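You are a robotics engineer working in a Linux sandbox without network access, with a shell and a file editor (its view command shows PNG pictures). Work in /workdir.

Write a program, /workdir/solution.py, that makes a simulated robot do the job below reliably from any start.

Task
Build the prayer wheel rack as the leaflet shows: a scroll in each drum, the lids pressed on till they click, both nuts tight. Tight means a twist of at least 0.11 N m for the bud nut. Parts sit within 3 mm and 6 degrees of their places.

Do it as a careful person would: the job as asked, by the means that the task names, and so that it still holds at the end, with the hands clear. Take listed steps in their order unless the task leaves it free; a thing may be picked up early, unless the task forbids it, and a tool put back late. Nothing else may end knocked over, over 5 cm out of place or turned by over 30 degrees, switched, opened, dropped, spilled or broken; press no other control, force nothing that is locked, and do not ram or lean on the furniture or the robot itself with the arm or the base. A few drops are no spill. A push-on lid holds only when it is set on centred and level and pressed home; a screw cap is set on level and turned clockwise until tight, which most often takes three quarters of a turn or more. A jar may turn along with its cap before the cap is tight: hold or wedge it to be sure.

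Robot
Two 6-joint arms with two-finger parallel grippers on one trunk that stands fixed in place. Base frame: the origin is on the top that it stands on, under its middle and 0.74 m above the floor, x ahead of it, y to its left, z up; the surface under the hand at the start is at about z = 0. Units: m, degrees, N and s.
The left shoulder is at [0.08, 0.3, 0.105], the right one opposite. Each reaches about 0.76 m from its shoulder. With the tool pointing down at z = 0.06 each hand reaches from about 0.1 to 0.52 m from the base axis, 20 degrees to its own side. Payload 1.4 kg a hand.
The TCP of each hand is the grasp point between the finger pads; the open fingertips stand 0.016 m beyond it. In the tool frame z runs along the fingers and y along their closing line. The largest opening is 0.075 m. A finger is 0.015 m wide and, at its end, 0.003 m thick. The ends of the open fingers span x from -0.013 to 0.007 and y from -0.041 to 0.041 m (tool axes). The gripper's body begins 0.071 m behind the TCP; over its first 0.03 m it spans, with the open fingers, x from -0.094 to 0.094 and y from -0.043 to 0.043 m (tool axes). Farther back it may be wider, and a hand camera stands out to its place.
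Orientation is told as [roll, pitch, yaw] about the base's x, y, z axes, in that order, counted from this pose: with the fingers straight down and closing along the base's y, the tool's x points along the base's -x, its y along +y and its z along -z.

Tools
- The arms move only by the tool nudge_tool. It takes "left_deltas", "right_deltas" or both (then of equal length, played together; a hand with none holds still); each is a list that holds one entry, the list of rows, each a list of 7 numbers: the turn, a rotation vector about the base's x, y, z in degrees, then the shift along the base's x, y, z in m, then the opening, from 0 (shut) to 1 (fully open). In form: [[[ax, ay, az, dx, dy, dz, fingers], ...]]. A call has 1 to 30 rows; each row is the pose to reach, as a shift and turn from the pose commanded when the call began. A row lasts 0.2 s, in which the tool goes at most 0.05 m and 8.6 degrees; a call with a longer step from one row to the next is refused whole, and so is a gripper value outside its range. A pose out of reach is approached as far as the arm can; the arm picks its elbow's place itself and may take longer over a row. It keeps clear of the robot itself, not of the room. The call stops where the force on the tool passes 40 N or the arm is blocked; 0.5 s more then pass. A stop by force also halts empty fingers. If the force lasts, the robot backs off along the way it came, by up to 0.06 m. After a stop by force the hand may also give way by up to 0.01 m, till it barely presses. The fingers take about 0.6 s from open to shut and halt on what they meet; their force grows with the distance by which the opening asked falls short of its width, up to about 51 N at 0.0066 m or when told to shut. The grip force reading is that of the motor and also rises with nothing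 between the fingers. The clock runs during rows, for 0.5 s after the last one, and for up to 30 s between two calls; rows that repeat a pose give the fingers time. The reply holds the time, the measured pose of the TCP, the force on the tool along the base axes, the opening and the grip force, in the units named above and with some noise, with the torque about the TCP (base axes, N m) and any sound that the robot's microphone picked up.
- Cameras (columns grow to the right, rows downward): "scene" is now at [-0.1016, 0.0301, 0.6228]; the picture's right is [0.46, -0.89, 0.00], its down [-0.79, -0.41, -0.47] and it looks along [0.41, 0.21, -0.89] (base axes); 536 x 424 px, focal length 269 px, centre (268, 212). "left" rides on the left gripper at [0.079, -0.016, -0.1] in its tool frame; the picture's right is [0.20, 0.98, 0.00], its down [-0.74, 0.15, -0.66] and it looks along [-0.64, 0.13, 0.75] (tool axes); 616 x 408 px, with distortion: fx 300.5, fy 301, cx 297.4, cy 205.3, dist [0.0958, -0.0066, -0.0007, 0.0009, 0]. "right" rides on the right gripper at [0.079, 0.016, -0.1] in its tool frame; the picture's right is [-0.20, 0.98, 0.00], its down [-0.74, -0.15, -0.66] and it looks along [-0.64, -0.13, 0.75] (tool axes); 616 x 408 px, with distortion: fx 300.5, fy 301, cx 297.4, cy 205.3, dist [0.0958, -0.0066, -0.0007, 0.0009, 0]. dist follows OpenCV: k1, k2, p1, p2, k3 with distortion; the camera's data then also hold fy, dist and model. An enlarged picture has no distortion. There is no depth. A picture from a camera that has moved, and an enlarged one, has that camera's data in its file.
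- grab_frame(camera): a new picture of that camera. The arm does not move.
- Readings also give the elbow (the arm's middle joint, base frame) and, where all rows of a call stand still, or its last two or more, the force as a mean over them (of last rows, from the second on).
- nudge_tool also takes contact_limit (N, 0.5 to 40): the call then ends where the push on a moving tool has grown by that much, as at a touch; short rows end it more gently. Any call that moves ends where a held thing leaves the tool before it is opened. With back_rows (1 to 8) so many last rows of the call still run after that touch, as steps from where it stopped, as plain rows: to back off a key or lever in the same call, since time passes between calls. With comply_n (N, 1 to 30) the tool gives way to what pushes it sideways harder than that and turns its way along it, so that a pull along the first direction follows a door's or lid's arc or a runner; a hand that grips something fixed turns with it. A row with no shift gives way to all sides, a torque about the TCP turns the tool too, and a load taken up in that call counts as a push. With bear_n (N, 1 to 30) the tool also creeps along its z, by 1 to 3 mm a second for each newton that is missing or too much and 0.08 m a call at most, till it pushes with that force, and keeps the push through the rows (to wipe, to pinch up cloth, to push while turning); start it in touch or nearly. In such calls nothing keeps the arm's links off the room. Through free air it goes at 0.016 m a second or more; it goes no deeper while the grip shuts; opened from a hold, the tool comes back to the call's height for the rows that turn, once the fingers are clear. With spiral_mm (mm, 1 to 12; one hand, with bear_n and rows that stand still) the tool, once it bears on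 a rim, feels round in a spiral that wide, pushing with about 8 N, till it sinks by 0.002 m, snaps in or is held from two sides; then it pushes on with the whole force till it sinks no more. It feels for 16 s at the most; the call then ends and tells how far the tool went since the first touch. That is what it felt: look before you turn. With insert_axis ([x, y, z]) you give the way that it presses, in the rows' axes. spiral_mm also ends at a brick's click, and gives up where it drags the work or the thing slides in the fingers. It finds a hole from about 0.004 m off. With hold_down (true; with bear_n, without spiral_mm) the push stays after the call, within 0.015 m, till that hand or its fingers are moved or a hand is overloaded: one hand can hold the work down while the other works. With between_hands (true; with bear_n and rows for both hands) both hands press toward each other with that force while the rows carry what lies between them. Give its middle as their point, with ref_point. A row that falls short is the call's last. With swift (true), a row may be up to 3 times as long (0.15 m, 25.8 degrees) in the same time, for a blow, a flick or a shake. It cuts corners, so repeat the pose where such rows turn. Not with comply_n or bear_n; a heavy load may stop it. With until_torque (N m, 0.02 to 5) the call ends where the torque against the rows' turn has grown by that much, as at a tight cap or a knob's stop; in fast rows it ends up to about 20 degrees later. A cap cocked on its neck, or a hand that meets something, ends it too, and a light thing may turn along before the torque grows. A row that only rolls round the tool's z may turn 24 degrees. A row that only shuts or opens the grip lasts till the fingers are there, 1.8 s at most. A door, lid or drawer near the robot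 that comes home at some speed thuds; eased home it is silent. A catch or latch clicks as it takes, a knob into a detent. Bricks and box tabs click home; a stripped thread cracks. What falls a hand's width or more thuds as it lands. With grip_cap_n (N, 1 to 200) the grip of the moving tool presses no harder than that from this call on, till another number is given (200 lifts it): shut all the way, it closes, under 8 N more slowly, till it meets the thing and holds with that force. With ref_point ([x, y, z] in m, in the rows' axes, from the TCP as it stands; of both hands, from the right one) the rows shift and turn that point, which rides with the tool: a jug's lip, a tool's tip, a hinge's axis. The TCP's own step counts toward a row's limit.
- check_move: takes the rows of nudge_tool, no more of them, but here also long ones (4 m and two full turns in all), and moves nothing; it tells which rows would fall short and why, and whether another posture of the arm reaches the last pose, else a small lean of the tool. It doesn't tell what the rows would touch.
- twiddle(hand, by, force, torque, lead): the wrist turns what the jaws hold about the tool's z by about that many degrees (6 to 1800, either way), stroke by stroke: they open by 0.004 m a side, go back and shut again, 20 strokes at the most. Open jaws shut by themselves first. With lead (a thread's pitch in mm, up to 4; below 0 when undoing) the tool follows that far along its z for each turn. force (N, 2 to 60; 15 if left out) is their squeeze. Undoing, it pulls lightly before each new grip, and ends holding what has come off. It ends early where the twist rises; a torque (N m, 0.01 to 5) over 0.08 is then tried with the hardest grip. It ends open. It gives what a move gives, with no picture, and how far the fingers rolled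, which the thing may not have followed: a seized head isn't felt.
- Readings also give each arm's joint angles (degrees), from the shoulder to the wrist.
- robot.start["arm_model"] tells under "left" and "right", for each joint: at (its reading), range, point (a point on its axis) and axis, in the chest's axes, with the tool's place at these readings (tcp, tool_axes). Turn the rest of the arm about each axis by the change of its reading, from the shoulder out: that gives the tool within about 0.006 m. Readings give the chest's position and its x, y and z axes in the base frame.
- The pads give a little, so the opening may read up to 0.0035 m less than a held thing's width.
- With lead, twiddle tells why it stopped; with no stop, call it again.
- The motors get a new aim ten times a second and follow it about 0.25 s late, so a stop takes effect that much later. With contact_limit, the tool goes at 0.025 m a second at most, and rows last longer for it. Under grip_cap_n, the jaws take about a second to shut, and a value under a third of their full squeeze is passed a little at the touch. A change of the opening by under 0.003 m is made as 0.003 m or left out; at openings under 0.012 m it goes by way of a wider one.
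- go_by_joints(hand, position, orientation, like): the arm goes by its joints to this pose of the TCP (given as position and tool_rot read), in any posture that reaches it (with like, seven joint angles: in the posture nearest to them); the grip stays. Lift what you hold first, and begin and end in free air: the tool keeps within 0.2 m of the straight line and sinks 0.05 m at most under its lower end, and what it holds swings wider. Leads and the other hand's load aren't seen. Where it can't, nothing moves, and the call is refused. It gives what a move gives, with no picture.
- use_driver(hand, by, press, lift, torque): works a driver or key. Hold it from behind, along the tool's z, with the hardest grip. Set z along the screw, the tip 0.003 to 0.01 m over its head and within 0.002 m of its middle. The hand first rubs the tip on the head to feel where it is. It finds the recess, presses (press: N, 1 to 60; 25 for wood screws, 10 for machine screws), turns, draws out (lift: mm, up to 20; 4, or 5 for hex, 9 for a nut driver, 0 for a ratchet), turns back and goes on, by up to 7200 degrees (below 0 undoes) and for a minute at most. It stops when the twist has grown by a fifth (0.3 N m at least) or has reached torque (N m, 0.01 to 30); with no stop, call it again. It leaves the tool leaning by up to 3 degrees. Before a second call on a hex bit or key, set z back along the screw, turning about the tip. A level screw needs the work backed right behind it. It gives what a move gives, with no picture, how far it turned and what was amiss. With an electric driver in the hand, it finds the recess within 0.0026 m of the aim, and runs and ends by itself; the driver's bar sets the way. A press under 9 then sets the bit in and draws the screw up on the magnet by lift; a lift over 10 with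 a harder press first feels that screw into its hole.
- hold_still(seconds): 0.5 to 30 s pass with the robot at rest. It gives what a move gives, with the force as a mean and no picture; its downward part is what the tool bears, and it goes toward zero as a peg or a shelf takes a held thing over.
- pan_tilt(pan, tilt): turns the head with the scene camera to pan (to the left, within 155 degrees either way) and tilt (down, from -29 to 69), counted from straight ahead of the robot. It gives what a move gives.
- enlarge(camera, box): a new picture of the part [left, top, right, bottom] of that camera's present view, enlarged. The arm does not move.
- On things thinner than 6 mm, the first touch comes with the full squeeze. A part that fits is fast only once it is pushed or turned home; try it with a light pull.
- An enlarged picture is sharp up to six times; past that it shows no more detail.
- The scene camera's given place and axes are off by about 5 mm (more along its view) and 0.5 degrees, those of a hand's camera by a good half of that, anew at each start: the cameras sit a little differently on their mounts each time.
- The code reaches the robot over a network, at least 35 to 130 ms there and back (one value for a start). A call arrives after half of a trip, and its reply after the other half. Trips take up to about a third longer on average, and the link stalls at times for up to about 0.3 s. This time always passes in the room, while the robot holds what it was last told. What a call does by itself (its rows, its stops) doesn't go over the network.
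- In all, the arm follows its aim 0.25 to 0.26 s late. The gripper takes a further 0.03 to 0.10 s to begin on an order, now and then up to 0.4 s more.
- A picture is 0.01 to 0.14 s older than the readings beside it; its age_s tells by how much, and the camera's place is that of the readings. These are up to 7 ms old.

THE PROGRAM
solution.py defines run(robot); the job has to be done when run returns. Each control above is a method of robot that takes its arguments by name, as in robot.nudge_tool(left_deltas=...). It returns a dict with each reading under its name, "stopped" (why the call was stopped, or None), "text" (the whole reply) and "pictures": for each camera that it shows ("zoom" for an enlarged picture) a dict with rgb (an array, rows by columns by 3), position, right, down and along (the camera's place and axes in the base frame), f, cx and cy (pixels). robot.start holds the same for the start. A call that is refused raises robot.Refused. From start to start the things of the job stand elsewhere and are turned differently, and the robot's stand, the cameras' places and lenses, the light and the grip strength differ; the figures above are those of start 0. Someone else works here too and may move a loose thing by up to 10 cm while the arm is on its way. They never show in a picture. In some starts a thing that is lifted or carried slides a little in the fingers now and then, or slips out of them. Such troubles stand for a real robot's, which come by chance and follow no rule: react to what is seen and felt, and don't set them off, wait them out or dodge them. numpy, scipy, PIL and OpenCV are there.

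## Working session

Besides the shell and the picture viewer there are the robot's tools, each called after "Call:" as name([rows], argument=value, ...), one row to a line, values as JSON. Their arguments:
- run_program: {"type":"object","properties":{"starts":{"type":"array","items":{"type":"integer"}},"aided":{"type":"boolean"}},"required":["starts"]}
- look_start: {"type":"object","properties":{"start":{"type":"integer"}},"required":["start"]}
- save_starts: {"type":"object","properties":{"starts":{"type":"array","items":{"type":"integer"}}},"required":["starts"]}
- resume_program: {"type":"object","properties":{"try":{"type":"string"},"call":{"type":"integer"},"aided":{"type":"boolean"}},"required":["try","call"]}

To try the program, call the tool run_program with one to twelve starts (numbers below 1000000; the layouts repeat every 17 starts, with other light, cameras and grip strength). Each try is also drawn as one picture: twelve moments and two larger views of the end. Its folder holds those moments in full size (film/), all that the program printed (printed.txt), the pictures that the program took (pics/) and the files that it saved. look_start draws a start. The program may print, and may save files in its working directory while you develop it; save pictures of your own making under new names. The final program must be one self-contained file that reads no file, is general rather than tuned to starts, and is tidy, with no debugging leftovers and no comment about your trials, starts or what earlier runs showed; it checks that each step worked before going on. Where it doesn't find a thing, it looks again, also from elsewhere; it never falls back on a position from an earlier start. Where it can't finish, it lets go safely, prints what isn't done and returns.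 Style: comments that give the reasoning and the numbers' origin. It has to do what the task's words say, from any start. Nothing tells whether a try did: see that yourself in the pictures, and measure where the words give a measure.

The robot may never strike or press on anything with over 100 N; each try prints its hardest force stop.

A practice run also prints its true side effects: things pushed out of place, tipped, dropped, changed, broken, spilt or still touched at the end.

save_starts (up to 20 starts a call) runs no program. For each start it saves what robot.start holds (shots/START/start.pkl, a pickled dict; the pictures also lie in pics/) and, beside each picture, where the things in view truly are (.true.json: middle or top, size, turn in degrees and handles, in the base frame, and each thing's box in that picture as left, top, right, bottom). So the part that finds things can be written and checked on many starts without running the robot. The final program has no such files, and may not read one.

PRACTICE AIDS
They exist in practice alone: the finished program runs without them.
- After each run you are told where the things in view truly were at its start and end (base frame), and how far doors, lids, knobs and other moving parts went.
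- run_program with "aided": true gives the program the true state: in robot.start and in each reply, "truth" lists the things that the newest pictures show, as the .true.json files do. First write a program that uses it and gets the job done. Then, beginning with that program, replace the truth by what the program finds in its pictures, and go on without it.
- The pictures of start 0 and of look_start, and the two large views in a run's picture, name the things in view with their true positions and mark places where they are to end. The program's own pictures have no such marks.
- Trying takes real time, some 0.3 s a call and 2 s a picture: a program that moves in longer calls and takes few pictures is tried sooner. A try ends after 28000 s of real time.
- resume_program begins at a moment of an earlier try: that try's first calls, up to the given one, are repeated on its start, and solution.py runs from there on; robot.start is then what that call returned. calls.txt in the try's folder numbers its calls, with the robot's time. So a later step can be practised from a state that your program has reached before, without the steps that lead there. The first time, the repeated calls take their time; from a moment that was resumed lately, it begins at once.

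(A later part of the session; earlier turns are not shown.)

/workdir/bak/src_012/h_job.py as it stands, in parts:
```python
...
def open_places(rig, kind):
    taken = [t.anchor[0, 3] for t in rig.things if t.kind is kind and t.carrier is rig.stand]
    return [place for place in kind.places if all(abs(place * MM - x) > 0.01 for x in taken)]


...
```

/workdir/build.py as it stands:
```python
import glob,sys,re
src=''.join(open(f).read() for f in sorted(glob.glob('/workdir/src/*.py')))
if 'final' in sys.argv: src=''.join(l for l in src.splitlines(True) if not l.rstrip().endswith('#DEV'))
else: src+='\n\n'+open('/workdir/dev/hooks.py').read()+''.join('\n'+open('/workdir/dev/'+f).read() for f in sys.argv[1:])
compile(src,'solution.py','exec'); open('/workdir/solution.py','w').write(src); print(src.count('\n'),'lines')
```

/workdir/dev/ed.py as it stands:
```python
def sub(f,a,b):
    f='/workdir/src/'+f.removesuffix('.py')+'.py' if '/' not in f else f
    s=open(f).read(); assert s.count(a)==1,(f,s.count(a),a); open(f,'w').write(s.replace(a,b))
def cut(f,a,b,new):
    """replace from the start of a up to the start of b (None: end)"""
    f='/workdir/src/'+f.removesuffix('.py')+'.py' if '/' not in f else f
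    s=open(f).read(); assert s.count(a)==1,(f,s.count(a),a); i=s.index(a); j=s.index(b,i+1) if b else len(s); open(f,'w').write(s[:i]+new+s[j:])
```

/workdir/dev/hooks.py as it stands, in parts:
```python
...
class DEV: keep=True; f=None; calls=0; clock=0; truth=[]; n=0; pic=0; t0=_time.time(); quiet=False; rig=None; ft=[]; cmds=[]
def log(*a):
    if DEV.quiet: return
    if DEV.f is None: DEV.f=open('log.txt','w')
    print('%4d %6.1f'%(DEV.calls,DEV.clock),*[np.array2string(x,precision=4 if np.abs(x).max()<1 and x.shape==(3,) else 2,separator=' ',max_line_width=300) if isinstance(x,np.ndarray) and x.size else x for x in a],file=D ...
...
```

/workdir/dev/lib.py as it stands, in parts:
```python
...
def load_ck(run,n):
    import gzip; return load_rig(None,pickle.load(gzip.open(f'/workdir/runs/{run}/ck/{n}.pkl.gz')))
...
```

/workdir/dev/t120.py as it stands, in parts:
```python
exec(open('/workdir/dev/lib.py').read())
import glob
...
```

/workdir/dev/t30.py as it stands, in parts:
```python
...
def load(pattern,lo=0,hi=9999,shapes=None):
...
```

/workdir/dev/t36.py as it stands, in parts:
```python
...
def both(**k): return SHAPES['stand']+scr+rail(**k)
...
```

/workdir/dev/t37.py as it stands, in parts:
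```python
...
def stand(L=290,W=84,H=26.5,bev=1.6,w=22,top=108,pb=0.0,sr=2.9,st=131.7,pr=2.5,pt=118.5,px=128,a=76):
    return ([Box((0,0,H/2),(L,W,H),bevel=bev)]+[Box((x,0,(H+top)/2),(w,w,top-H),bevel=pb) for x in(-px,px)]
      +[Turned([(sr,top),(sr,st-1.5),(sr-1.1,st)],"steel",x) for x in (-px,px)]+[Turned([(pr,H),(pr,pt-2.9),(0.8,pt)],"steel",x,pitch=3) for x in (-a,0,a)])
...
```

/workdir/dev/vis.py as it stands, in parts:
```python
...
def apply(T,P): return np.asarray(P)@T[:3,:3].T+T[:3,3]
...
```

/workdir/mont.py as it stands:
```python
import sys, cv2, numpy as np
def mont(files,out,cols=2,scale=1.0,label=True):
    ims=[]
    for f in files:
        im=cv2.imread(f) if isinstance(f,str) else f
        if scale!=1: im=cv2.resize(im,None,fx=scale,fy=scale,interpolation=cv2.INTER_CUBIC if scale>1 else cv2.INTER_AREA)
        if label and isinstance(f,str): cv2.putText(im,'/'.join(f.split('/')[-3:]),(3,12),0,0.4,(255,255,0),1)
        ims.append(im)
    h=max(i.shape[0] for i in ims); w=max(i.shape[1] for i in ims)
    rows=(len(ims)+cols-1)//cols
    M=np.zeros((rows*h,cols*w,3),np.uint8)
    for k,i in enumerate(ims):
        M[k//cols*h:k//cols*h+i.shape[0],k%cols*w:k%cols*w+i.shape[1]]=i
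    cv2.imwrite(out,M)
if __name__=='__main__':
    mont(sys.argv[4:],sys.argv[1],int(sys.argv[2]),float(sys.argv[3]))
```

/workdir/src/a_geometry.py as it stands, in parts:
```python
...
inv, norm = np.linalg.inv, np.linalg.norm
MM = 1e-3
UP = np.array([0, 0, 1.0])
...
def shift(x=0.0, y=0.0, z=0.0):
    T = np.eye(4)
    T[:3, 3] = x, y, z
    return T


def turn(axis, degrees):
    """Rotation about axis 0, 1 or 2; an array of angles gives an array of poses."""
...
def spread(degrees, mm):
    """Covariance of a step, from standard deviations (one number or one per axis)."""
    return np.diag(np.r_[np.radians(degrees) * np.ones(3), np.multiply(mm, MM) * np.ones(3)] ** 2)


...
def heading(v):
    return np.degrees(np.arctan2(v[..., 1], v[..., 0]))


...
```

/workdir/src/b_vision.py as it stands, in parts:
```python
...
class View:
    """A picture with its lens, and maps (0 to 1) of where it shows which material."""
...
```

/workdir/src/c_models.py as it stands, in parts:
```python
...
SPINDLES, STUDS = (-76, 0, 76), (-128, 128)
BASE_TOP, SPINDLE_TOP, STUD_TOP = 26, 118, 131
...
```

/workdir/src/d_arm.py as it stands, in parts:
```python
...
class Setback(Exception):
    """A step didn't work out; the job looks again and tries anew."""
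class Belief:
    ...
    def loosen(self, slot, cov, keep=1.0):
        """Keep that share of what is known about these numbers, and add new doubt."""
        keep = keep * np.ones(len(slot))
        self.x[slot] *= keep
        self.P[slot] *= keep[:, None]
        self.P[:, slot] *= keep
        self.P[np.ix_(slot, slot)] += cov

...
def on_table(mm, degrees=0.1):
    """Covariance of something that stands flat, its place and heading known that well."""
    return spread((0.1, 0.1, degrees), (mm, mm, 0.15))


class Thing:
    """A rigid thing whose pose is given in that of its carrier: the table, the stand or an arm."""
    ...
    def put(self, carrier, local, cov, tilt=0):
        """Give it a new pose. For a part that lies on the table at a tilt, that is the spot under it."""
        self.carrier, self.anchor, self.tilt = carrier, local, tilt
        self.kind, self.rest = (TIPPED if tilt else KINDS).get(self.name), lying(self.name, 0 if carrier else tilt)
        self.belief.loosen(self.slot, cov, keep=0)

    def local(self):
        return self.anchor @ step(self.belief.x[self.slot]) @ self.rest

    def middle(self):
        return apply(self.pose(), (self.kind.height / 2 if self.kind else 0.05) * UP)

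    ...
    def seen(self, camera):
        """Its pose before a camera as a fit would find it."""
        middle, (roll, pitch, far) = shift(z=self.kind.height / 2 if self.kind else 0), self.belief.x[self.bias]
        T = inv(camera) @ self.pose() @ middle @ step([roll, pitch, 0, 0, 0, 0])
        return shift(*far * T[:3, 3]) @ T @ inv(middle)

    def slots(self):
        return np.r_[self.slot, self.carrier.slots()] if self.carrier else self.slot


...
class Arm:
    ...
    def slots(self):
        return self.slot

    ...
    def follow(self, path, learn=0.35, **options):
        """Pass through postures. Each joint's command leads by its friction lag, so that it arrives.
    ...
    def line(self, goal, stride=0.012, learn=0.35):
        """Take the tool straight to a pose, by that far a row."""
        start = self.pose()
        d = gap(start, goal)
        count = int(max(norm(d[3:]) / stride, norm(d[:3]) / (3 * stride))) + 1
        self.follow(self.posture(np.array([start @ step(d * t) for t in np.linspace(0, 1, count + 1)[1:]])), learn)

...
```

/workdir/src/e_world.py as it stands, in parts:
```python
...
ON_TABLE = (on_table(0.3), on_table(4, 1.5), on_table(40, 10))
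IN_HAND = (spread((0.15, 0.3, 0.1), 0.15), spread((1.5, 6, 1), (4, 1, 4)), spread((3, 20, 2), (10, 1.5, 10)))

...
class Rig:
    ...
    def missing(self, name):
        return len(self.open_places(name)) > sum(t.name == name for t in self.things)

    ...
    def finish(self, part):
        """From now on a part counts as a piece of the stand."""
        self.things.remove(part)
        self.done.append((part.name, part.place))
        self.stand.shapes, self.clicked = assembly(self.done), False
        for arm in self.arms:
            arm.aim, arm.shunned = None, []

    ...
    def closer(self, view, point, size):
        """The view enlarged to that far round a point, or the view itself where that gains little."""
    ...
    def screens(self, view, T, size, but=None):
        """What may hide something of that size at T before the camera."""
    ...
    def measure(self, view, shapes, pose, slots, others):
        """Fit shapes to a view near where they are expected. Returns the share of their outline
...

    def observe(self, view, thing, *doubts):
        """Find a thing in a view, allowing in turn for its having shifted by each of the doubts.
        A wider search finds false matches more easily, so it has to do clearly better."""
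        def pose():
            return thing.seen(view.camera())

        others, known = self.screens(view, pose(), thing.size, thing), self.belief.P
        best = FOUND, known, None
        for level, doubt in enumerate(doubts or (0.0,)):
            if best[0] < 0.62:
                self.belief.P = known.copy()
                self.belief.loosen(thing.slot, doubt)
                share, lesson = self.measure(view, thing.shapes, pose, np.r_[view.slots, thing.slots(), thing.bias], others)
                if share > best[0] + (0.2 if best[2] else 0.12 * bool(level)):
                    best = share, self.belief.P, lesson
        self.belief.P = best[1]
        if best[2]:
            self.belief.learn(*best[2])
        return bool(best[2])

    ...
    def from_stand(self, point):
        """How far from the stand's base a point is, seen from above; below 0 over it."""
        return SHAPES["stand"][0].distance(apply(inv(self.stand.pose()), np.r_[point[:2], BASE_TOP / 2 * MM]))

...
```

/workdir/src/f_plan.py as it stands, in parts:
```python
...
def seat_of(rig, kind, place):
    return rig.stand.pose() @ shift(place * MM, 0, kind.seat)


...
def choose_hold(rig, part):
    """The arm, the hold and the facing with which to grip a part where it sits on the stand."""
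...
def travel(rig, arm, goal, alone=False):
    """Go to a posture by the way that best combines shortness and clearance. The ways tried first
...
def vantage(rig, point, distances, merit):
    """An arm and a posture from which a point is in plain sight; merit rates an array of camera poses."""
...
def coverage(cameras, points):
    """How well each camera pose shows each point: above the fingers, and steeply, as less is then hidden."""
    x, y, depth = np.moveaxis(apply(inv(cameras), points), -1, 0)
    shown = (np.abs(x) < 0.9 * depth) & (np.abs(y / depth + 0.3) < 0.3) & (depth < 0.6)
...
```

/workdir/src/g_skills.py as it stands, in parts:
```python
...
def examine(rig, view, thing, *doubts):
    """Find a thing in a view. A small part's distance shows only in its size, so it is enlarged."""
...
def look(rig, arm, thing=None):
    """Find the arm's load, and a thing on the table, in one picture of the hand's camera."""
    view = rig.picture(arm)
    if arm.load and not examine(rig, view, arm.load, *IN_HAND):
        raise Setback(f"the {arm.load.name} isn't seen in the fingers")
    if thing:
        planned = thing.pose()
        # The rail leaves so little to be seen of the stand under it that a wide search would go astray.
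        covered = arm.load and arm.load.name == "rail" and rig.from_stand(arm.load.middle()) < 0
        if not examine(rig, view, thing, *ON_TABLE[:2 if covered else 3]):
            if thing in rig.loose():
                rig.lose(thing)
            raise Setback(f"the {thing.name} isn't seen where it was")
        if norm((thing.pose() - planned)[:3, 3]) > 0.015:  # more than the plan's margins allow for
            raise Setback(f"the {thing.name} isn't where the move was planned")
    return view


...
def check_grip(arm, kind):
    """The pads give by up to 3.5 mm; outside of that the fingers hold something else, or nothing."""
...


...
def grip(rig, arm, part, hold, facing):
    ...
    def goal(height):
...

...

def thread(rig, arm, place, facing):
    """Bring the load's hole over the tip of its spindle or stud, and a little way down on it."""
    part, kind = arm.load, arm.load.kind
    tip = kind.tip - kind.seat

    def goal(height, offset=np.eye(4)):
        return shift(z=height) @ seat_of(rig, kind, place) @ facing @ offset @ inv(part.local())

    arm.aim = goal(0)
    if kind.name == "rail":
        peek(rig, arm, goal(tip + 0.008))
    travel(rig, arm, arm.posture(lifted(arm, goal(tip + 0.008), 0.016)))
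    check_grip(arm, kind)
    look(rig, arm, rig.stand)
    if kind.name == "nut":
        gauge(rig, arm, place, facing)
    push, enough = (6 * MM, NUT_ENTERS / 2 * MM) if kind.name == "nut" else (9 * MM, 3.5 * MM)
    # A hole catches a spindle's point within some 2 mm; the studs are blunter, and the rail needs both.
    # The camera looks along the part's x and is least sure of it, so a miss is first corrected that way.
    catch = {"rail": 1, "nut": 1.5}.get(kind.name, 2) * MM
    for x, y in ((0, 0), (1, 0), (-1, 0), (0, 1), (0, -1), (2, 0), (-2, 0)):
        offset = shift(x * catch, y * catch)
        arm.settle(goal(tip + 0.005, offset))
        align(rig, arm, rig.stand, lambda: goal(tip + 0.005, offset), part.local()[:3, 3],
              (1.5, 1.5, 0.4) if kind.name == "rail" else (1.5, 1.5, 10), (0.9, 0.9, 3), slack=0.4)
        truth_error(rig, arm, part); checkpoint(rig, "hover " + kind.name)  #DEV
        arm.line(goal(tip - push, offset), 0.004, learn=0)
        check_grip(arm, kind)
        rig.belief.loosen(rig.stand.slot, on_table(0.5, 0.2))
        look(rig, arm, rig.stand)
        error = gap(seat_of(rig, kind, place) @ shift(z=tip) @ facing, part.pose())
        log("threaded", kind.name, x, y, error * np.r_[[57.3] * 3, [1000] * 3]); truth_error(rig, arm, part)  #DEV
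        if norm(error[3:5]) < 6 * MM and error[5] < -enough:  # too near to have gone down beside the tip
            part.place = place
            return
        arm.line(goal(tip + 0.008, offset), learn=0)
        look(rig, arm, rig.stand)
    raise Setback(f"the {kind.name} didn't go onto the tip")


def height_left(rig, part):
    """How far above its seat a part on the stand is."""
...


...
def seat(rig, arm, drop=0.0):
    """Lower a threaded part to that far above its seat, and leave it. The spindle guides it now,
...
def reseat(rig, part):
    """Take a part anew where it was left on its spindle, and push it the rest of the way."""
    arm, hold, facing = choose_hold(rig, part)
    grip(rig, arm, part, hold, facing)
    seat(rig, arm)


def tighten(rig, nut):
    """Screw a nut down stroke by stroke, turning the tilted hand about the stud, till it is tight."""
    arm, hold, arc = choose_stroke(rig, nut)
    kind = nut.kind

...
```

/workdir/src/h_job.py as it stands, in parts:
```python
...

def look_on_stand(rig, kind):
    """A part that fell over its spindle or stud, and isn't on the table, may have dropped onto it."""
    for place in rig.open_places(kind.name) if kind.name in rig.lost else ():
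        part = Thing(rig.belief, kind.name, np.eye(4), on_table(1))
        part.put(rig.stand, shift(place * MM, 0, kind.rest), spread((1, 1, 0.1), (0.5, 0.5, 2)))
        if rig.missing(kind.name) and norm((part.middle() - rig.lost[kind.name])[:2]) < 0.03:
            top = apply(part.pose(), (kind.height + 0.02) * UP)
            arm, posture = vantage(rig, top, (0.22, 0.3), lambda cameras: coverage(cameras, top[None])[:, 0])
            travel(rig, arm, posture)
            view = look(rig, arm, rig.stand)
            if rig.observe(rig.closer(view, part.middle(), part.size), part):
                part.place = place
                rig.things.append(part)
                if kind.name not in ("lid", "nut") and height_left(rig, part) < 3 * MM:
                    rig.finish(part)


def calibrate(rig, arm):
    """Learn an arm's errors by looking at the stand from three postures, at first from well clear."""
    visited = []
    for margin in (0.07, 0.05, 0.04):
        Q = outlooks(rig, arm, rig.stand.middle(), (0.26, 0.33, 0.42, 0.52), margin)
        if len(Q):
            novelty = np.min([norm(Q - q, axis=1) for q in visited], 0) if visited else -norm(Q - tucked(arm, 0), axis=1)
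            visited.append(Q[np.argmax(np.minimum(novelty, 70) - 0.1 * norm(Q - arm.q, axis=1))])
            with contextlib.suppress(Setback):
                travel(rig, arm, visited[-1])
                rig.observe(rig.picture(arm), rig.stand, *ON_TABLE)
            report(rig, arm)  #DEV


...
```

```bash
cd /workdir && python - <<'EOF'
import sys; sys.path.insert(0,'/workdir/dev')
from ed import *
sub('g_skills','''        # The rail leaves so little to be seen of the stand under it that a wide search would go astray.
        covered = arm.load and arm.load.name == "rail" and rig.from_stand(arm.load.middle()) < 0
        if not examine(rig, view, thing, *ON_TABLE[:2 if covered else 3]):''','''        # The rail leaves so little to be seen of the stand under it that a wide search would go
        # astray. What sits on the stand can't have gone far by itself.
        covered = arm.load and arm.load.name == "rail" and rig.from_stand(arm.load.middle()) < 0
        if not examine(rig, view, thing, *ON_TABLE[:2 if covered or thing.carrier else 3]):''')
sub('g_skills','''def thread(rig, arm, place, facing):''','''def over_studs(rig, rail):
    """How far the rail's underside is above the studs' tops, at each of its two outer holes."""
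    return np.array([(rail.pose() @ shift(x * MM) - rig.stand.pose())[2, 3] for x in STUDS]) - STUD_TOP * MM


def grope(rig, arm):
    """Feel for the studs with the rail bearing lightly on them; tells if both holes have caught.
    The holes have only 1 mm of play, so the rail circles till one end drops, and then swings about
    that end. Friction takes up about half of each move, and a fast one would skip over the holes."""
    rail, t = arm.load, np.linspace(0, 1, 29)[1:]
    level = (shift(*rail.pose()[:2, 3], rig.stand.pose()[2, 3] + (STUD_TOP - 8) * MM)
             @ turn(2, heading(rail.pose()[:3, 0])))
    for tries_left in range(3, -1, -1):
        check_grip(arm, rail.kind)
        look(rig, arm)
        ends = over_studs(rig, rail)
        log("grope", ends / MM)  #DEV
        if ends.max() < -3.5 * MM or not tries_left:
            return ends.max() < -3.5 * MM
        if np.ptp(ends) > 4 * MM:
            hole = shift(STUDS[ends.argmin()] * MM)
            swings = turn(2, np.interp(t, (0, 0.25, 0.75, 1), (0, 2.3, -2.3, 0)))
            poses = shift(*((rail.pose() - level) @ hole)[:2, 3]) @ level @ hole @ swings @ inv(hole)
        else:
            spiral = np.interp(t, (0, 0.1, 0.9, 1), (0, 2.5, 5.5, 0)) * MM * np.exp(4j * np.pi * t)
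            poses = np.array([shift(point.real, point.imag) @ level for point in spiral])
        arm.follow(arm.posture(poses @ inv(rail.local())), learn=0)


def thread(rig, arm, place, facing):''')
sub('g_skills','''    # A hole catches a spindle's point within some 2 mm; the studs are blunter, and the rail needs both.
''','''    # A hole catches a spindle's point within some 2 mm; the studs are blunter, and the rail gropes farther.
''')
sub('g_skills','''{"rail": 1, "nut": 1.5}''','''{"rail": 2.5, "nut": 1.5}''')
sub('g_skills','''        arm.line(goal(tip - push, offset), 0.004, learn=0)
        check_grip(arm, kind)
''','''        arm.line(goal(tip - push, offset), 0.004, learn=0)
        check_grip(arm, kind)
        level = kind.name != "rail" or grope(rig, arm)
''')
sub('g_skills','''        if norm(error[3:5]) < 6 * MM and error[5] < -enough:  #''','''        if level and norm(error[3:5]) < 6 * MM and error[5] < -enough:  #''')
sub('g_skills','''    arm, hold, facing = choose_hold(rig, part)
    grip(rig, arm, part, hold, facing)
    seat(rig, arm)
''','''    arm, hold, facing = choose_hold(rig, part)
    if part.name == "rail":  # with an end on a stud's top it rocks
        rig.belief.loosen(part.slot, PERCHED)
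    grip(rig, arm, part, hold, facing)
    if part.name == "rail" and not grope(rig, arm):
        part.place = None
        raise Setback("the rail has to be lifted off and put on anew")
    seat(rig, arm)
''')
sub('e_world','''IN_HAND = (''','''PERCHED = spread((2, 2, 0.5), (1, 1, 6))
IN_HAND = (''')
cut('h_job','def look_on_stand','def calibrate','''def look_on_stand(rig, kind):
    """A part that fell over its spindle or stud, and isn't on the table, may have dropped onto it.
    The rail may also have stayed on the studs' tops, with both of its ends or with one."""
    high = kind.tip - kind.seat
    perches = [shift(z=high * (a + b) / 2) @ turn(1, np.degrees(high * (a - b) / (np.ptp(STUDS) * MM)))
               for a, b in itertools.product(range(1 + (kind.name == "rail")), repeat=2)]
    for place in rig.open_places(kind.name) if kind.name in rig.lost else ():
        top = apply(seat_of(rig, kind, place), (kind.height + 0.02) * UP)
        if not rig.missing(kind.name) or norm((top - rig.lost[kind.name])[:2]) > 0.03:
            continue
        arm, posture = vantage(rig, top, (0.22, 0.3), lambda cameras: coverage(cameras, top[None])[:, 0])
        travel(rig, arm, posture)
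        part, shares = Thing(rig.belief, kind.name, np.eye(4), on_table(1)), []
        view = rig.closer(look(rig, arm, rig.stand), top - 0.02 * UP, part.size)
        doubt = PERCHED if kind.name == "rail" else spread((1, 1, 0.1), (0.5, 0.5, 2))
        for perch in perches:
            part.put(rig.stand, shift(place * MM, 0, kind.rest) @ perch, doubt)
            shares.append(rig.seek(view, part)[0])
        part.put(rig.stand, shift(place * MM, 0, kind.rest) @ perches[np.argmax(shares)], doubt)
        if rig.observe(view, part):
            part.place = place
            rig.things.append(part)
            if kind.name in ("bush", "drum", "scroll") and height_left(rig, part) < 3 * MM:
                rig.finish(part)


''')
sub('e_world','''    def observe(self, view, thing, *doubts):''','''    def seek(self, view, thing):
        """Measure a thing of the job."""
        def pose():
            return thing.seen(view.camera())

        return self.measure(view, thing.shapes, pose, np.r_[view.slots, thing.slots(), thing.bias],
                            self.screens(view, pose(), thing.size, thing))

    def observe(self, view, thing, *doubts):''')
sub('e_world','''        def pose():
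            return thing.seen(view.camera())

        others, known = self.screens(view, pose(), thing.size, thing), self.belief.P
''','''        known = self.belief.P
''')
sub('e_world','''self.measure(view, thing.shapes, pose, np.r_[view.slots, thing.slots(), thing.bias], others)''','''self.seek(view, thing)''')
EOF
cat dev/ed.py; grep -n "def look_on_stand" -A32 src/h_job.py | tail -8; python build.py; ./sg 039_start219 290 480 "SETBACK|TEXT|PLAN|put_on|lost" | cut -c1-260
```

```text
def sub(f,a,b):
    f='/workdir/src/'+f.removesuffix('.py')+'.py' if '/' not in f else f
    s=open(f).read(); assert s.count(a)==1,(f,s.count(a),a); open(f,'w').write(s.replace(a,b))
def cut(f,a,b,new):
    """replace from the start of a up to the start of b (None: end)"""
    f='/workdir/src/'+f.removesuffix('.py')+'.py' if '/' not in f else f
    s=open(f).read(); assert s.count(a)==1,(f,s.count(a),a); i=s.index(a); j=s.index(b,i+1) if b else len(s); open(f,'w').write(s[:i]+new+s[j:])
75-
76-def calibrate(rig, arm):
77-    """Learn an arm's errors by looking at the stand from three postures, at first from well clear."""
78-    visited = []
79-    for margin in (0.07, 0.05, 0.04):
80-        Q = outlooks(rig, arm, rig.stand.middle(), (0.26, 0.33, 0.42, 0.52), margin)
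81-        if len(Q):
82-            novelty = np.min([norm(Q - q, axis=1) for q in visited], 0) if visited else -norm(Q - tucked(arm, 0), axis=1)
2638 lines
 296 350.0 PLAN drum [0.0771 -0.0575 -0. ] right grasp 5 facing 60 lean 0 cost 2.53 None
 314 373.3 put_on drum -76 facing 17 drop 0.0 cost 0.50
 331 397.2 ERR drum view 1.4 lat 0.1 up -0.1 dist 145 | z -0.9 true [439. -246. 148.]
 335 402.5 threaded drum 0 0 [0.1 -0.13 -0.15 -0.16 -0.57 -8.45]
 335 402.5 ERR drum view 0.9 lat 0.1 up -0.8 dist 145 | z -1.2 true [439. -246. 135.]
 340 409.4 SEATED drum -76 True [-76.06 0.35 34.57]
 340 409.4 ERR drum view -0.1 lat 0.3 up -0.3 dist 145 | z -0.2 true [440. -246. 59.]
 342 414.2 PLAN drum [0.0779 -0.0564 -0. ] right grasp 5 facing 120 lean 0 cost 1.11 None
 346 422.4 fit drum right BAD share 0.10 n 210 maha 0.2 d [0.12 -0.05 0.02 0.34 0.58 -0.39] sd [0.4144 0.7082 0.6846] f 300 swell -0.01
 346 422.4 fit drum right BAD share 0.10 n 210 maha 0.2 d [0.01 -0.02 0.01 0.01 1.18 -0.71] sd [0.4229 0.7356 0.7015] f 300 swell 0.00
 346 422.4 fit drum right BAD share 0.00 n 53 maha 17.8 d [-0.06 0.01 -0.4 162.39 48.85 -1.8 ] sd [1. 1.78 1.91] f 300 swell -0.09
 346 422.4 lost drum [0.0779 -0.0564 0.024 ]
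 346 422.4 SETBACK the drum isn't seen where it was 
 349 427.2 TEXT go_by_joints 
 363 443.8 PLAN drum [0.6567 -0.1764 -0. ] right grasp 9 facing 48 lean 0 cost 3.75 None
 389 472.0 put_on drum 76 facing 24 drop 0.0 cost 1.35
 402 486.8 ERR drum view 0.5 lat -0.5 up -0.8 dist 135 | z -0.8 true [331. -138. 149.]
 406 491.3 threaded drum 0 0 [-0.54 -0.02 -0.05 0.35 0.11 -7.29]
 406 491.3 ERR drum view 0.5 lat 0.5 up 0.0 dist 135 | z 0.0 true [332. -139. 135.]
 411 498.9 SEATED drum 76 True [75.47 0.46 34.88]
 411 498.9 ERR drum view -0.2 lat -0.3 up 0.2 dist 134 | z 0.2 true [332. -139. 59.]
 413 503.7 PLAN scroll [0.3549 -0.4803 0. ] right grasp 5 facing -24 lean 0 cost 2.34 None
 431 523.5 put_on scroll 76 facing 21 drop 0.033 cost 2.34
 444 542.4 ERR scroll view -0.0 lat 0.0 up -0.4 dist 146 | z -0.3 true [333. -139. 144.]
 448 546.7 threaded scroll 0 0 [-0.07 0.03 -0.11 -0.01 -0.53 -9.3 ]
 448 546.7 ERR scroll view 0.4 lat -0.3 up -0.1 dist 146 | z -0.4 true [332. -139. 128.]
 453 552.8 SEATED scroll 76 True [75.82 -0.07 38.25]
 453 552.8 ERR scroll view -0.9 lat -0.3 up -0.6 dist 168 | z 0.3 true [333. -138. 57.]
 455 556.4 PLAN scroll [0.0028 0.1623 -0. ] right grasp 5 facing 60 lean 0 cost 2.66 None
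 458 562.0 TEXT nudge_tool left joints allow a turn about the tool's z of: [120.0, -120.0] | the left forearm leant on something, up to 51 N | hardest
 458 562.0 SETBACK the left arm stopped: stopped in row 6 (left hand): the arm was blocked (forearm on something outside); the commanded pose is now t
 461 564.6 TEXT go_by_joints hardest press of base, trunk or arm so far: 49 N | stops so far: 1
 465 570.8 TEXT go_by_joints hardest press of base, trunk or arm so far: 49 N | stops so far: 1
 477 580.6 PLAN scroll [0.0029 0.1623 -0. ] right grasp 7 facing 120 lean 0 cost 3.50 None
 480 588.2 TEXT nudge_tool left joints allow a turn about the tool's z of: [120.0, -120.0] | the left forearm leant on something, up to 42 N | hardest
 480 588.2 SETBACK the left arm stopped: stopped in row 10 (left hand): the arm was blocked (forearm on something outside); the commanded pose is now 
```

```bash
cd /workdir && awk '$1>=455 && $1<=500' runs/039_start219/log.txt | grep -E "travel|follow|TEXT|regained|PLAN" | cut -c1-330; awk '$1>=837 && $1<=845' runs/039_start219/log.txt | grep -E "travel|follow|TEXT|regained|PLAN|SHORT" | cut -c1-230; grep -l "leant" runs/0[23]*/log.txt | tr '\n' ' '; cat dev/lib.py | head -40
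```

```text
 455  556.4 follow right miss [ 0.1  -0.11 -0.31 -0.07 -0.2  -0.1 ] mm [1.14 0.74 2.23] way [ 0.  1. -1.  1.  0.  0.] 
 455  556.4 PLAN scroll [ 0.0028  0.1623 -0.    ] right grasp 5 facing 60 lean 0 cost 2.66 None
 455  556.4 travel left try 0 rows 6 room 0.075 [0.07 0.08] [60.   11.71 72.19 74.1   0.   -0.  ]
 458  562.0 TEXT nudge_tool left joints allow a turn about the tool's z of: [120.0, -120.0] | the left forearm leant on something, up to 51 N | hardest press of base, trunk or arm so far: 49 N | stops so far: 1 | stopped in row 6 (left hand): the arm was blocked (forearm on something outside); the commanded pose is now the measu
 460  563.6 follow right miss [ 0.   -0.03 -0.57 -0.11 -0.    0.1 ] mm [2.04 1.14 3.08] way [ 0.  1. -1.  1.  0.  0.] 
 461  564.6 TEXT go_by_joints hardest press of base, trunk or arm so far: 49 N | stops so far: 1
 461  564.6 regained right [ 0.1  0.   0.  -0.2  0.   0. ]
 461  564.6 travel right try 0 rows 19 room 0.044 [0.04 0.08] [-60.   -16.38  99.02  75.37  -0.     0.  ]
 464  569.8 follow right miss [ 0.2  -0.02 -0.22  0.33  0.    0.3 ] mm [0.06 1.03 0.85] way [-1.  1. -1.  1.  1.  1.] 
 465  570.8 TEXT go_by_joints hardest press of base, trunk or arm so far: 49 N | stops so far: 1
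 465  570.8 regained left [ 0.1  0.   0.  -0.1  0.   0. ]
 465  570.8 travel left try 0 rows 3 room 0.039 [0.02 0.07] [ 60.   -16.38  99.02  75.37   0.    -0.  ]
 468  573.7 follow left miss [ 0.3  -0.42  0.38 -0.17 -0.2   0.  ] mm [-1.06 -0.6  -0.23] way [ 0. -1.  1. -1.  0.  1.] 
 477  580.6 PLAN scroll [ 0.0029  0.1623 -0.    ] right grasp 7 facing 120 lean 0 cost 3.50 None
 477  580.6 travel left try 0 rows 11 room 0.060 [0.07 0.06] [30.   11.71 72.19 74.1  -0.    0.  ]
 480  588.2 TEXT nudge_tool left joints allow a turn about the tool's z of: [120.0, -120.0] | the left forearm leant on something, up to 42 N | hardest press of base, trunk or arm so far: 49 N | stops so far: 2 | stopped in row 10 (left hand): the arm was blocked (forearm on something outside); the commanded pose is now the meas
 481  589.2 TEXT go_by_joints the left forearm leant on something, up to 4 N | hardest press of base, trunk or arm so far: 49 N | stops so far: 2
 481  589.2 regained left [ 0.   0.  -0.1  0.   0.   0. ]
 481  589.2 travel left try 0 rows 8 room 0.039 [0.02 0.07] [ 60.   -16.38  99.02  75.37   0.    -0.  ]
 484  592.6 follow left miss [ 0.1  -0.52  0.08 -0.07  0.3   0.1 ] mm [-1.48 -0.17  1.54] way [ 1. -1.  1. -1.  1.  1.] 
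 493  599.7 PLAN scroll [ 0.003   0.1623 -0.    ] right grasp 6 facing 36 lean 0 cost 4.06 None
 493  599.7 travel left try 0 rows 16 room 0.060 [0.07 0.06] [ 0.   11.71 72.19 74.1  -0.    0.  ]
 496  607.8 follow left miss [ 0.1  -0.51 -0.69 -0.1  -0.5   0.1 ] mm [ 1.27 -0.9   6.61] way [-1.  1. -1. -1. -1.  1.] 
 497  608.9 TEXT go_by_joints hardest press of base, trunk or arm so far: 49 N | stops so far: 2
 497  608.9 regained right [0. 0. 0. 0. 0. 0.]
 497  608.9 travel right try 0 rows 55 room 0.029 [0.08 0.03] [102.43  35.15  65.01  67.94 -28.6  -64.86]
 837  933.7 travel left try 0 rows 26 room 0.024 [0.06 0.05] [-60.63  41.23  36.95  57.    10.5    8.98]
 840  940.0 follow left miss [-0.47 -4.53 -1.95 -3.7   3.   -0.08] mm [ 4.58  0.01 66.4 ] way [-1.  1. -1.  1. -1.  1.] 
 840  940.0 travel left try 0 rows 36 room 0.070 [0.09 0.07] [ 60.   -16.38  99.02  75.37   0.    -0.  ]
 845  949.4 follow left miss [ 0.1   0.38 -0.52 -0.37  0.8   0.1 ] mm [-0.51  4.41  1.5 ] way [ 1.  1. -1. -1.  1.  1.] 
runs/025_start123/log.txt runs/028_start168/log.txt runs/039_start219/log.txt import glob,os,sys,pickle,json,time
sys.path[:0]=['/workdir','/workdir/dev']
for _f in sorted(glob.glob('/workdir/src/*.py')): exec(compile(open(_f).read(),_f,'exec'))
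exec(open('/workdir/dev/hooks.py').read())
from mont import mont
from scipy.spatial import cKDTree
np.set_printoptions(linewidth=220,precision=3,suppress=True)
def adjoint(T):
    R,t=T[:3,:3],T[:3,3]; A=np.zeros((6,6)); A[:3,:3]=A[3:,3:]=R; A[3:,:3]=np.cross(t,R.T).T; return A
def camcov(T,rot,mm):
    A=adjoint(inv(T)); return A@spread(rot,mm)@A.T
def draw(view,shapes,T,others=(),k=2,im=None,col=(0,255,0),gamma=1):
    if im is None: im=cv2.resize((255*(cv2.cvtColor(view.picture['rgb'],cv2.COLOR_RGB2BGR)/255.)**gamma).astype(np.uint8),None,fx=k,fy=k,interpolation=cv2.INTER_CUBIC)
    P,M,C=outline(shapes,T,others); uv,n,g,ok=in_pixels(view,T,P,M)
    for p in uv[ok]: cv2.circle(im,tuple(int(x) for x in np.round(((p+.5)*k-.5)*8)),7,col,-1,cv2.LINE_AA,3)
    return im
def refine(make,dims,free,obs,iters=6,minshare=0.35,prior=0.05):
    """obs: list of [view,T,cov,T0,others]"""
    dims=dict(dims)
    for it in range(iters):
        A=np.eye(len(free))*prior; b=np.zeros(len(free)); shares=[]; rs=[]; sw=[]
        for o in obs:
            v,T,cov,T0,others=o[:5]; S=make(**dims)
            T,c,sh,n=fit(v,S,T,T0,cov,others); F=fit.last; o[1]=T; shares.append(sh)
            if sh<minshare: continue
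            P0,M0,_=outline(S,T,others); D=[]; g=norm(F['J'][:,3:6],axis=1); sw.append(F['swell'])
            for k in free:
                d=dict(dims); d[k]+=0.01; P1,M1,_=outline(make(**d),T,others)
                j=cKDTree(np.c_[P1,M1*0.003]).query(np.c_[F['P'],F['M']*0.003])[1]
                D.append(np.clip(((P1[j]-F['P'])*F['M']).sum(1)/0.01,-0.002,0.002)*g)
            D=np.array(D).T; w=F['w']/(2*F['sigma'])**2; J=F['J']; W=np.pad(inv(cov),(0,1))+np.diag([0]*6+[0.3**-2]); H=J.T@(J*w[:,None])+W; B=J.T@(D*w[:,None])
            A+=D.T@(D*w[:,None])-B.T@np.linalg.solve(H,B); b+=D.T@(w*F['res'])-B.T@np.linalg.solve(H,J.T@(w*F['res'])-W@np.r_[gap(T0,T),F['swell']]); rs.append(np.sqrt((w*F['res']**2).sum()/w.sum()))
        x=np.linalg.solve(A,b)
        for k,dx in zip(free,x): dims[k]+=float(np.clip(dx,-1.5,1.5))
        if it in(0,iters-1): print(it,'share %.2f/%.2f rms %.3f swell %.2f+-%.2f'%(np.median(shares),min(shares),np.median(rs),np.mean(sw),np.std(sw)),{k:round(dims[k],2) for k in free})
    print('sd',np.round(np.sqrt(np.diag(inv(A))),2))
    return dims
def read_pose(r,h):
    T=shift(*r[h+'_position']); T[:3,:3]=Rotation.from_euler('xyz',r[h+'_tool_rot'],degrees=True).as_matrix(); return T@DOWN
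import functools
```

```bash
cd /workdir && grep -h "leant" runs/025_start123/log.txt runs/028_start168/log.txt | cut -c1-200; ls runs/*/map.png | wc -l; python - <<'EOF'
import cv2,numpy as np,glob
ims=[]
for p in sorted(glob.glob('runs/0[23]*/map.png')):
    n=int(p.split('start')[1].split('/')[0])
    if n%17 in (4,8,15,16) and int(p[5:8])>=26:
        im=cv2.imread(p); cv2.putText(im,p[5:17]+' L%d'%(n%17),(5,20),0,0.6,(0,255,255),2); ims.append(im)
print(len(ims))
ims=ims[-6:]
while len(ims)%3: ims.append(0*ims[0])
cv2.imwrite('dev/o.png',np.vstack([np.hstack(ims[i:i+3]) for i in range(0,len(ims),3)]))
EOF
ls runs/039_start219/pics 2>/dev/null | head -20; ls runs/039_start219 runs/042_start219
```

```text
 442  420.8 TEXT nudge_tool left joints allow a turn about the tool's z of: [0.0, -70.0] | the left forearm leant on something, up to 11 N | stops so far: 1 | stopped in row 16 (right hand): the arm w
 455  357.4 TEXT nudge_tool left joints allow a turn about the tool's z of: [120.0, -120.0] | the left forearm leant on something, up to 7 N | stops so far: 1, the hardest at 40 N | stopped in row 5 (
 456  358.2 TEXT go_by_joints the left forearm leant on something, up to 4 N | stops so far: 1, the hardest at 40 N
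 505  385.6 TEXT nudge_tool left joints allow a turn about the tool's z of: [120.0, -120.0] | the left forearm leant on something, up to 51 N | hardest press of base, trunk or arm so far: 48 N | stops
 552  408.1 TEXT nudge_tool left joints allow a turn about the tool's z of: [120.0, -120.0] | the left forearm leant on something, up to 49 N | hardest press of base, trunk or arm so far: 48 N | stops
 699  486.9 TEXT nudge_tool left joints allow a turn about the tool's z of: [120.0, -120.0] | the left forearm leant on something, up to 51 N | hardest press of base, trunk or arm so far: 48 N | stops
 918  622.9 TEXT nudge_tool left joints allow a turn about the tool's z of: [120.0, -120.0] | the left forearm leant on something, up to 8 N | hardest press of base, trunk or arm so far: 48 N | stops 
 969  650.7 TEXT nudge_tool left joints allow a turn about the tool's z of: [120.0, -120.0] | the left forearm leant on something, up to 50 N | hardest press of base, trunk or arm so far: 48 N | stops
 970  651.5 TEXT go_by_joints the left forearm leant on something, up to 6 N | hardest press of base, trunk or arm so far: 48 N | stops so far: 6, the hardest at 40 N
1017  672.7 TEXT nudge_tool left joints allow a turn about the tool's z of: [120.0, -120.0] | the left forearm leant on something, up to 50 N | hardest press of base, trunk or arm so far: 48 N | stops
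1018  673.5 TEXT go_by_joints the left forearm leant on something, up to 20 N | hardest press of base, trunk or arm so far: 48 N | stops so far: 7, the hardest at 40 N
1064  694.5 TEXT nudge_tool left joints allow a turn about the tool's z of: [120.0, -120.0] | the left forearm leant on something, up to 51 N | hardest press of base, trunk or arm so far: 49 N | stops
1065  695.3 TEXT go_by_joints the left forearm leant on something, up to 6 N | hardest press of base, trunk or arm so far: 49 N | stops so far: 8, the hardest at 40 N
1111  718.9 TEXT nudge_tool left joints allow a turn about the tool's z of: [120.0, -120.0] | the left forearm leant on something, up to 50 N | hardest press of base, trunk or arm so far: 49 N | stops
1112  719.7 TEXT go_by_joints the left forearm leant on something, up to 5 N | hardest press of base, trunk or arm so far: 49 N | stops so far: 9, the hardest at 40 N
59
14
000_left.json
000_left.png
000_right.json
000_right.png
000_scene.json
000_scene.png
001_right.json
001_right.png
005_scene.json
005_scene.png
006_left.json
006_left.png
010_scene.json
010_scene.png
016_scene.json
016_scene.png
017_zoom.json
017_zoom.png
018_zoom.json
018_zoom.png
runs/039_start219:
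calls.txt
ck
film
film.png
fits
ft.pkl
log.txt
map.png
pics
printed.txt
solution.py

runs/042_start219:
calls.txt
film
film.png
fits
log.txt
pics
printed.txt
solution.py
```

View /workdir/dev/o.png

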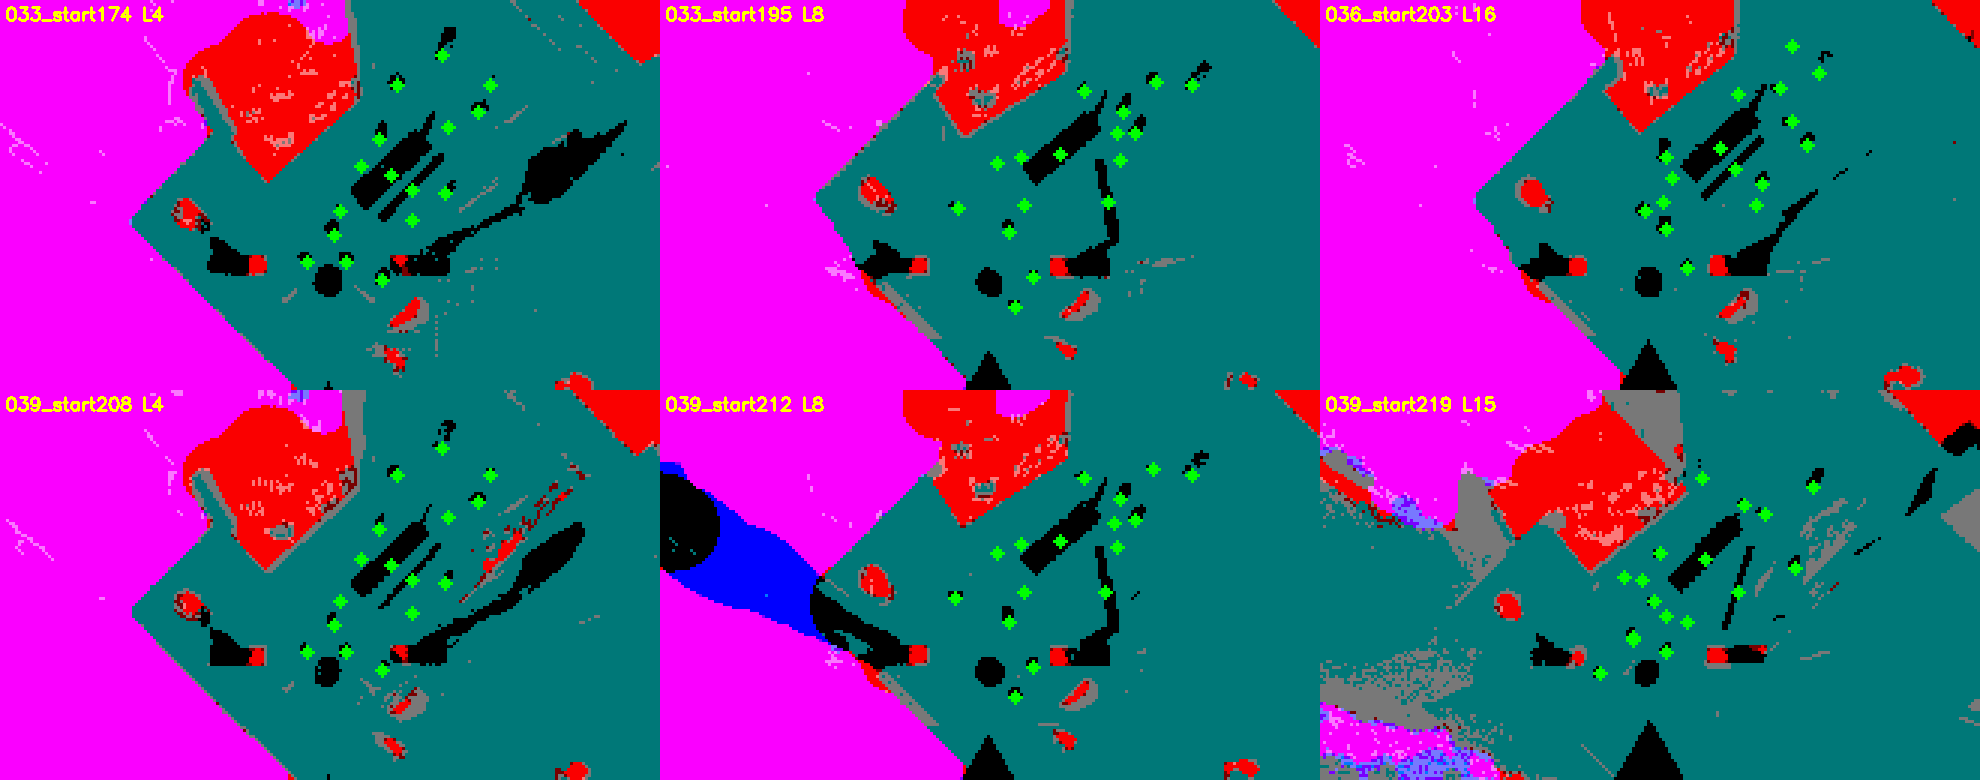

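```bash
cd /workdir && sed -n 1,110p src/b_vision.py; ls runs/039_start219/pics | grep scene.png | head -12 | tr '\n' ' '; ls runs/*/pics/*scene.png | cut -d/ -f2 | sort | uniq -c | awk '{printf "%s:%s ",$2,$1}'; ls shots | wc -l
```

```text
# ---------------------------------------------------------------------------------------------
# Pictures, and shapes whose outlines are fitted to them
# ---------------------------------------------------------------------------------------------

FAR = 3.0
WOOD = np.array([0.26, 0.4])  # the table's colour in a camera of average cast


def sample(image, uv):
    """Bilinear samples of an image at an array of pixel positions."""
    flat = uv.reshape(-1, 2).astype(np.float32)
    if not len(flat):
        return np.zeros(uv.shape[:-1] + image.shape[2:])
    rows = np.pad(flat, ((0, -len(flat) % 1024), (0, 0))).reshape(-1, 1024, 2)
    out = cv2.remap(image, rows, None, cv2.INTER_LINEAR, borderMode=cv2.BORDER_REPLICATE)
    return out.reshape(-1, *image.shape[2:])[:len(flat)].reshape(uv.shape[:-1] + image.shape[2:])


class View:
    """A picture with its lens, and maps (0 to 1) of where it shows which material."""

    def __init__(self, picture, cast=(0, 0)):
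        self.picture = picture  #DEV
        self.rgb = cv2.GaussianBlur(picture["rgb"].astype(np.float32), (0, 0), 0.6)
        self.size = np.array(self.rgb.shape[1::-1])
        self.f = np.array([picture["f"], picture.get("fy", picture["f"])])
        self.centre = np.array([picture["cx"], picture["cy"]]) - 0.5  # as an index, not a corner
        self.dist = np.array(picture.get("dist", np.zeros(5)), float)
        self.told = shift(*picture["position"])
        axes = np.array([picture["right"], picture["down"], picture["along"]]).T
        self.told[:3, :3] = Rotation.from_matrix(axes).as_matrix()
        # Ratios of the channels don't depend on the brightness. With u = log R/G, v = log G/B, less
        # the camera's cast, the table is at WOOD, grey and white are near (0.05, 0.05), brass and
        # paper at v > 0.9, copper at u > 0.6 or, with a sheen, near u = v + 0.1, and lacquer at u > v + 0.2.
        self.hue = (-np.diff(np.log(self.rgb + 4)) - cast).astype(np.float32)
        u, v = self.hue[..., 0], self.hue[..., 1]
        gold = ramp(v, 0.55, 0.9)
        metal = np.maximum(gold, ramp(u, 0.4, 0.62) * ramp(v, 0.25, 0.45))
        self.warmth, self.robot = u + v, np.full_like(u, FAR)  # how near the robot's body is
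        self.maps = {"gold": gold, "metal": metal,
                     "copper": np.maximum(metal, ramp(np.abs(u - v - 0.12), 0.18, 0.08) * ramp(u, 0.3, 0.42)),
                     "red": ramp(u - v, 0.03, 0.22) * ramp(u, 0.08, 0.18),
                     "black": ramp(self.rgb[..., 0], 110, 70) * ramp(u + v, 0.75, 0.5),
                     "wall": ramp(u + v, 0.42, 0.34) * ramp(u, -0.08, 0),
                     "wood": ((np.abs(u - 0.28) < 0.17) & (np.abs(v - 0.42) < 0.2)).astype(np.float32)}

    def project(self, P):
        """Pixels of points given in the camera's axes."""
        depth = np.maximum(P[..., 2], 1e-3)
        x, y = P[..., 0] / depth, P[..., 1] / depth
        k1, k2, p1, p2, _ = self.dist
        r2 = np.minimum(x * x + y * y, 4)
        k = 1 + r2 * (k1 + k2 * r2)
        return np.stack([x * k + 2 * p1 * x * y + p2 * (r2 + 2 * x * x),
                         y * k + p1 * (r2 + 2 * y * y) + 2 * p2 * x * y], -1) * self.f + self.centre

    def on_level(self, camera, uv, z):
        """Where the ray of a pixel meets the level z, or None."""
        plain = np.reshape((uv - self.centre) / self.f, (1, 1, 2))
        ray = camera[:3, :3] @ np.r_[cv2.undistortPoints(plain, np.eye(3), self.dist).ravel(), 1]
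        return camera[:3, 3] + ray * (z - camera[2, 3]) / ray[2] if ray[2] < -0.1 else None

    def inside(self, uv, margin=2):
        return ((uv > margin) & (uv < self.size - 1 - margin)).all(-1)

    def shows(self, uv, depth):
        return self.inside(uv) & (sample(self.robot, uv) > depth) & (depth > 0.02)


# Each shape gives its outline as seen from an eye (points, and the outward normals of the planes
# of sight through them), and tells which points it hides from that eye. Shapes are given in mm.

class Box:
    def __init__(self, centre, size, colour="red", bevel=0):
        self.centre, self.half = np.multiply(centre, MM), np.multiply(size, MM / 2)
        self.colour, self.bevel = colour, bevel * MM

    def outline(self, eye):
        e, core, P, N = eye - self.centre, self.half - self.bevel, [], []
        for k, a, b in itertools.product(range(3), (-1, 1), (-1, 1)):
            i, j = (k + 1) % 3, (k + 2) % 3
            if (e[i] * a > self.half[i]) != (e[j] * b > self.half[j]):
                count = max(2, round(self.half[k] / (2.5 * MM)))
                Q = np.zeros((count, 3))
                Q[:, k] = ((np.arange(count) + 0.5) / count * 2 - 1) * (core[k] - MM)
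                Q[:, i], Q[:, j] = a * core[i], b * core[j]
                n = unit(np.cross(np.eye(3)[k], Q - e))
                N.append(n * np.sign(n[:, i] * a + n[:, j] * b)[:, None])
                P.append(self.centre + Q + self.bevel * N[-1])
        return np.vstack(P + [np.zeros((0, 3))]), np.vstack(N + [np.zeros((0, 3))])

    def hides(self, eye, P, grow):
        d = eye - P + 1e-12
        a, b = (self.centre - self.half - grow - P) / d, (self.centre + self.half + grow - P) / d
        near, far = np.minimum(a, b).max(1), np.maximum(a, b).min(1)
        return (far > near) & (far > 0) & (near < 1)

    def distance(self, P):
        d = np.abs(P - self.centre) - self.half + self.bevel
        return norm(np.maximum(d, 0), axis=-1) + np.minimum(d.max(-1), 0) - self.bevel


class Turned:
    """A convex body of revolution; the profile lists (radius, height) from the bottom up. One can
    look into it from above through its bore. Its outline has a point every pitch."""

    def __init__(self, profile, colour, x=0, pitch=2, bore=0):
        self.r, self.z, self.bore = *np.transpose(profile) * MM, bore * MM
000_scene.png 005_scene.png 010_scene.png 016_scene.png 029_scene.png 047_scene.png 065_scene.png 086_scene.png 1065_scene.png 1067_scene.png 1075_scene.png 1182_scene.png 002_start1:1 029_start16:1 033_start163:8 033_start164:62 033_start166:11 033_start167:17 033_start174:11 033_start195:74 034_start195:66 035_start195:12 036_start187:8 036_start189:14 036_start192:11 036_start196:11 036_start198:8 036_start203:11 039_start199:5 039_start205:14 039_start206:6 039_start207:5 039_start208:8 039_start210:11 039_start211:29 039_start212:17 039_start214:5 039_start217:6 039_start219:92 039_start220:6 042_start219:9 17
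```

```bash
cd /workdir && grep -n "def load_pic\|def load" dev/lib.py; cat > dev/t121.py <<'EOF'
exec(open('/workdir/dev/lib.py').read())
def pic(p):
    d=json.load(open(p.replace('.png','.json'))); d['rgb']=cv2.cvtColor(cv2.imread(p),cv2.COLOR_BGR2RGB); return d
rig=load_ck('039_start219',93); print(rig.casts)
ims=[]
for n in ('010_scene','029_scene','047_scene'):
    P=pic(f'/workdir/runs/039_start219/pics/{n}.png'); v=View(P,rig.casts['scene'])
    m=np.dstack([v.maps['wall'],v.maps['wood'],v.maps['red']])*255
    ims.append(np.vstack([P['rgb'][...,::-1],m.astype(np.uint8),cv2.applyColorMap(np.clip(v.warmth*255/0.9,0,255).astype(np.uint8),cv2.COLORMAP_TURBO)]))
    if n=='047_scene':
        for y in range(20,424,60): print(' '.join('%.2f,%.2f'%tuple(v.hue[y-3:y+3,x-3:x+3].mean((0,1))) for x in range(20,536,50)))
cv2.imwrite('/workdir/dev/o.png',np.hstack(ims))
EOF
OMP_NUM_THREADS=1 python dev/t121.py
```

```text
47:def load_fit(f,balanced=True):
55:def load_pic(run,name):
57:def load_ck(run,n):
{'scene': array([-0.043, -0.074]), 'left': array([-0.002, -0.033]), 'right': array([-0.063, -0.1  ])}
0.05,0.13 -0.21,0.14 -0.02,0.40 -0.22,0.12 0.02,0.07 0.04,0.09 0.06,0.10 0.27,0.34 0.13,0.19 0.34,0.38 0.12,0.17
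0.15,0.43 0.15,0.24 0.27,0.40 0.21,0.36 0.03,0.06 -0.01,0.03 0.27,0.34 0.32,0.40 0.32,0.42 0.28,0.34 0.14,0.21
0.26,0.40 0.23,0.35 0.25,0.39 0.24,0.39 0.17,0.27 0.23,0.32 0.26,0.33 0.28,0.35 0.29,0.35 0.31,0.35 0.29,0.34
0.50,0.07 0.23,0.37 0.80,0.12 0.78,0.17 0.00,0.06 0.25,0.28 0.24,0.32 0.28,0.34 0.30,0.33 0.28,0.34 0.31,0.35
0.59,0.09 0.32,0.98 0.99,0.12 0.23,0.36 0.14,0.23 0.20,0.33 0.31,0.34 0.29,0.33 0.29,0.38 0.31,0.35 0.30,0.35
0.24,0.37 0.24,0.40 0.27,0.41 0.91,0.66 0.20,0.34 0.21,0.33 0.31,0.38 0.32,0.37 0.32,0.37 0.32,0.37 0.30,0.35
0.26,0.42 0.25,0.41 0.77,0.77 0.04,0.03 0.20,0.32 0.21,0.34 0.32,0.36 0.29,0.34 0.30,0.37 0.31,0.38 0.31,0.38
```

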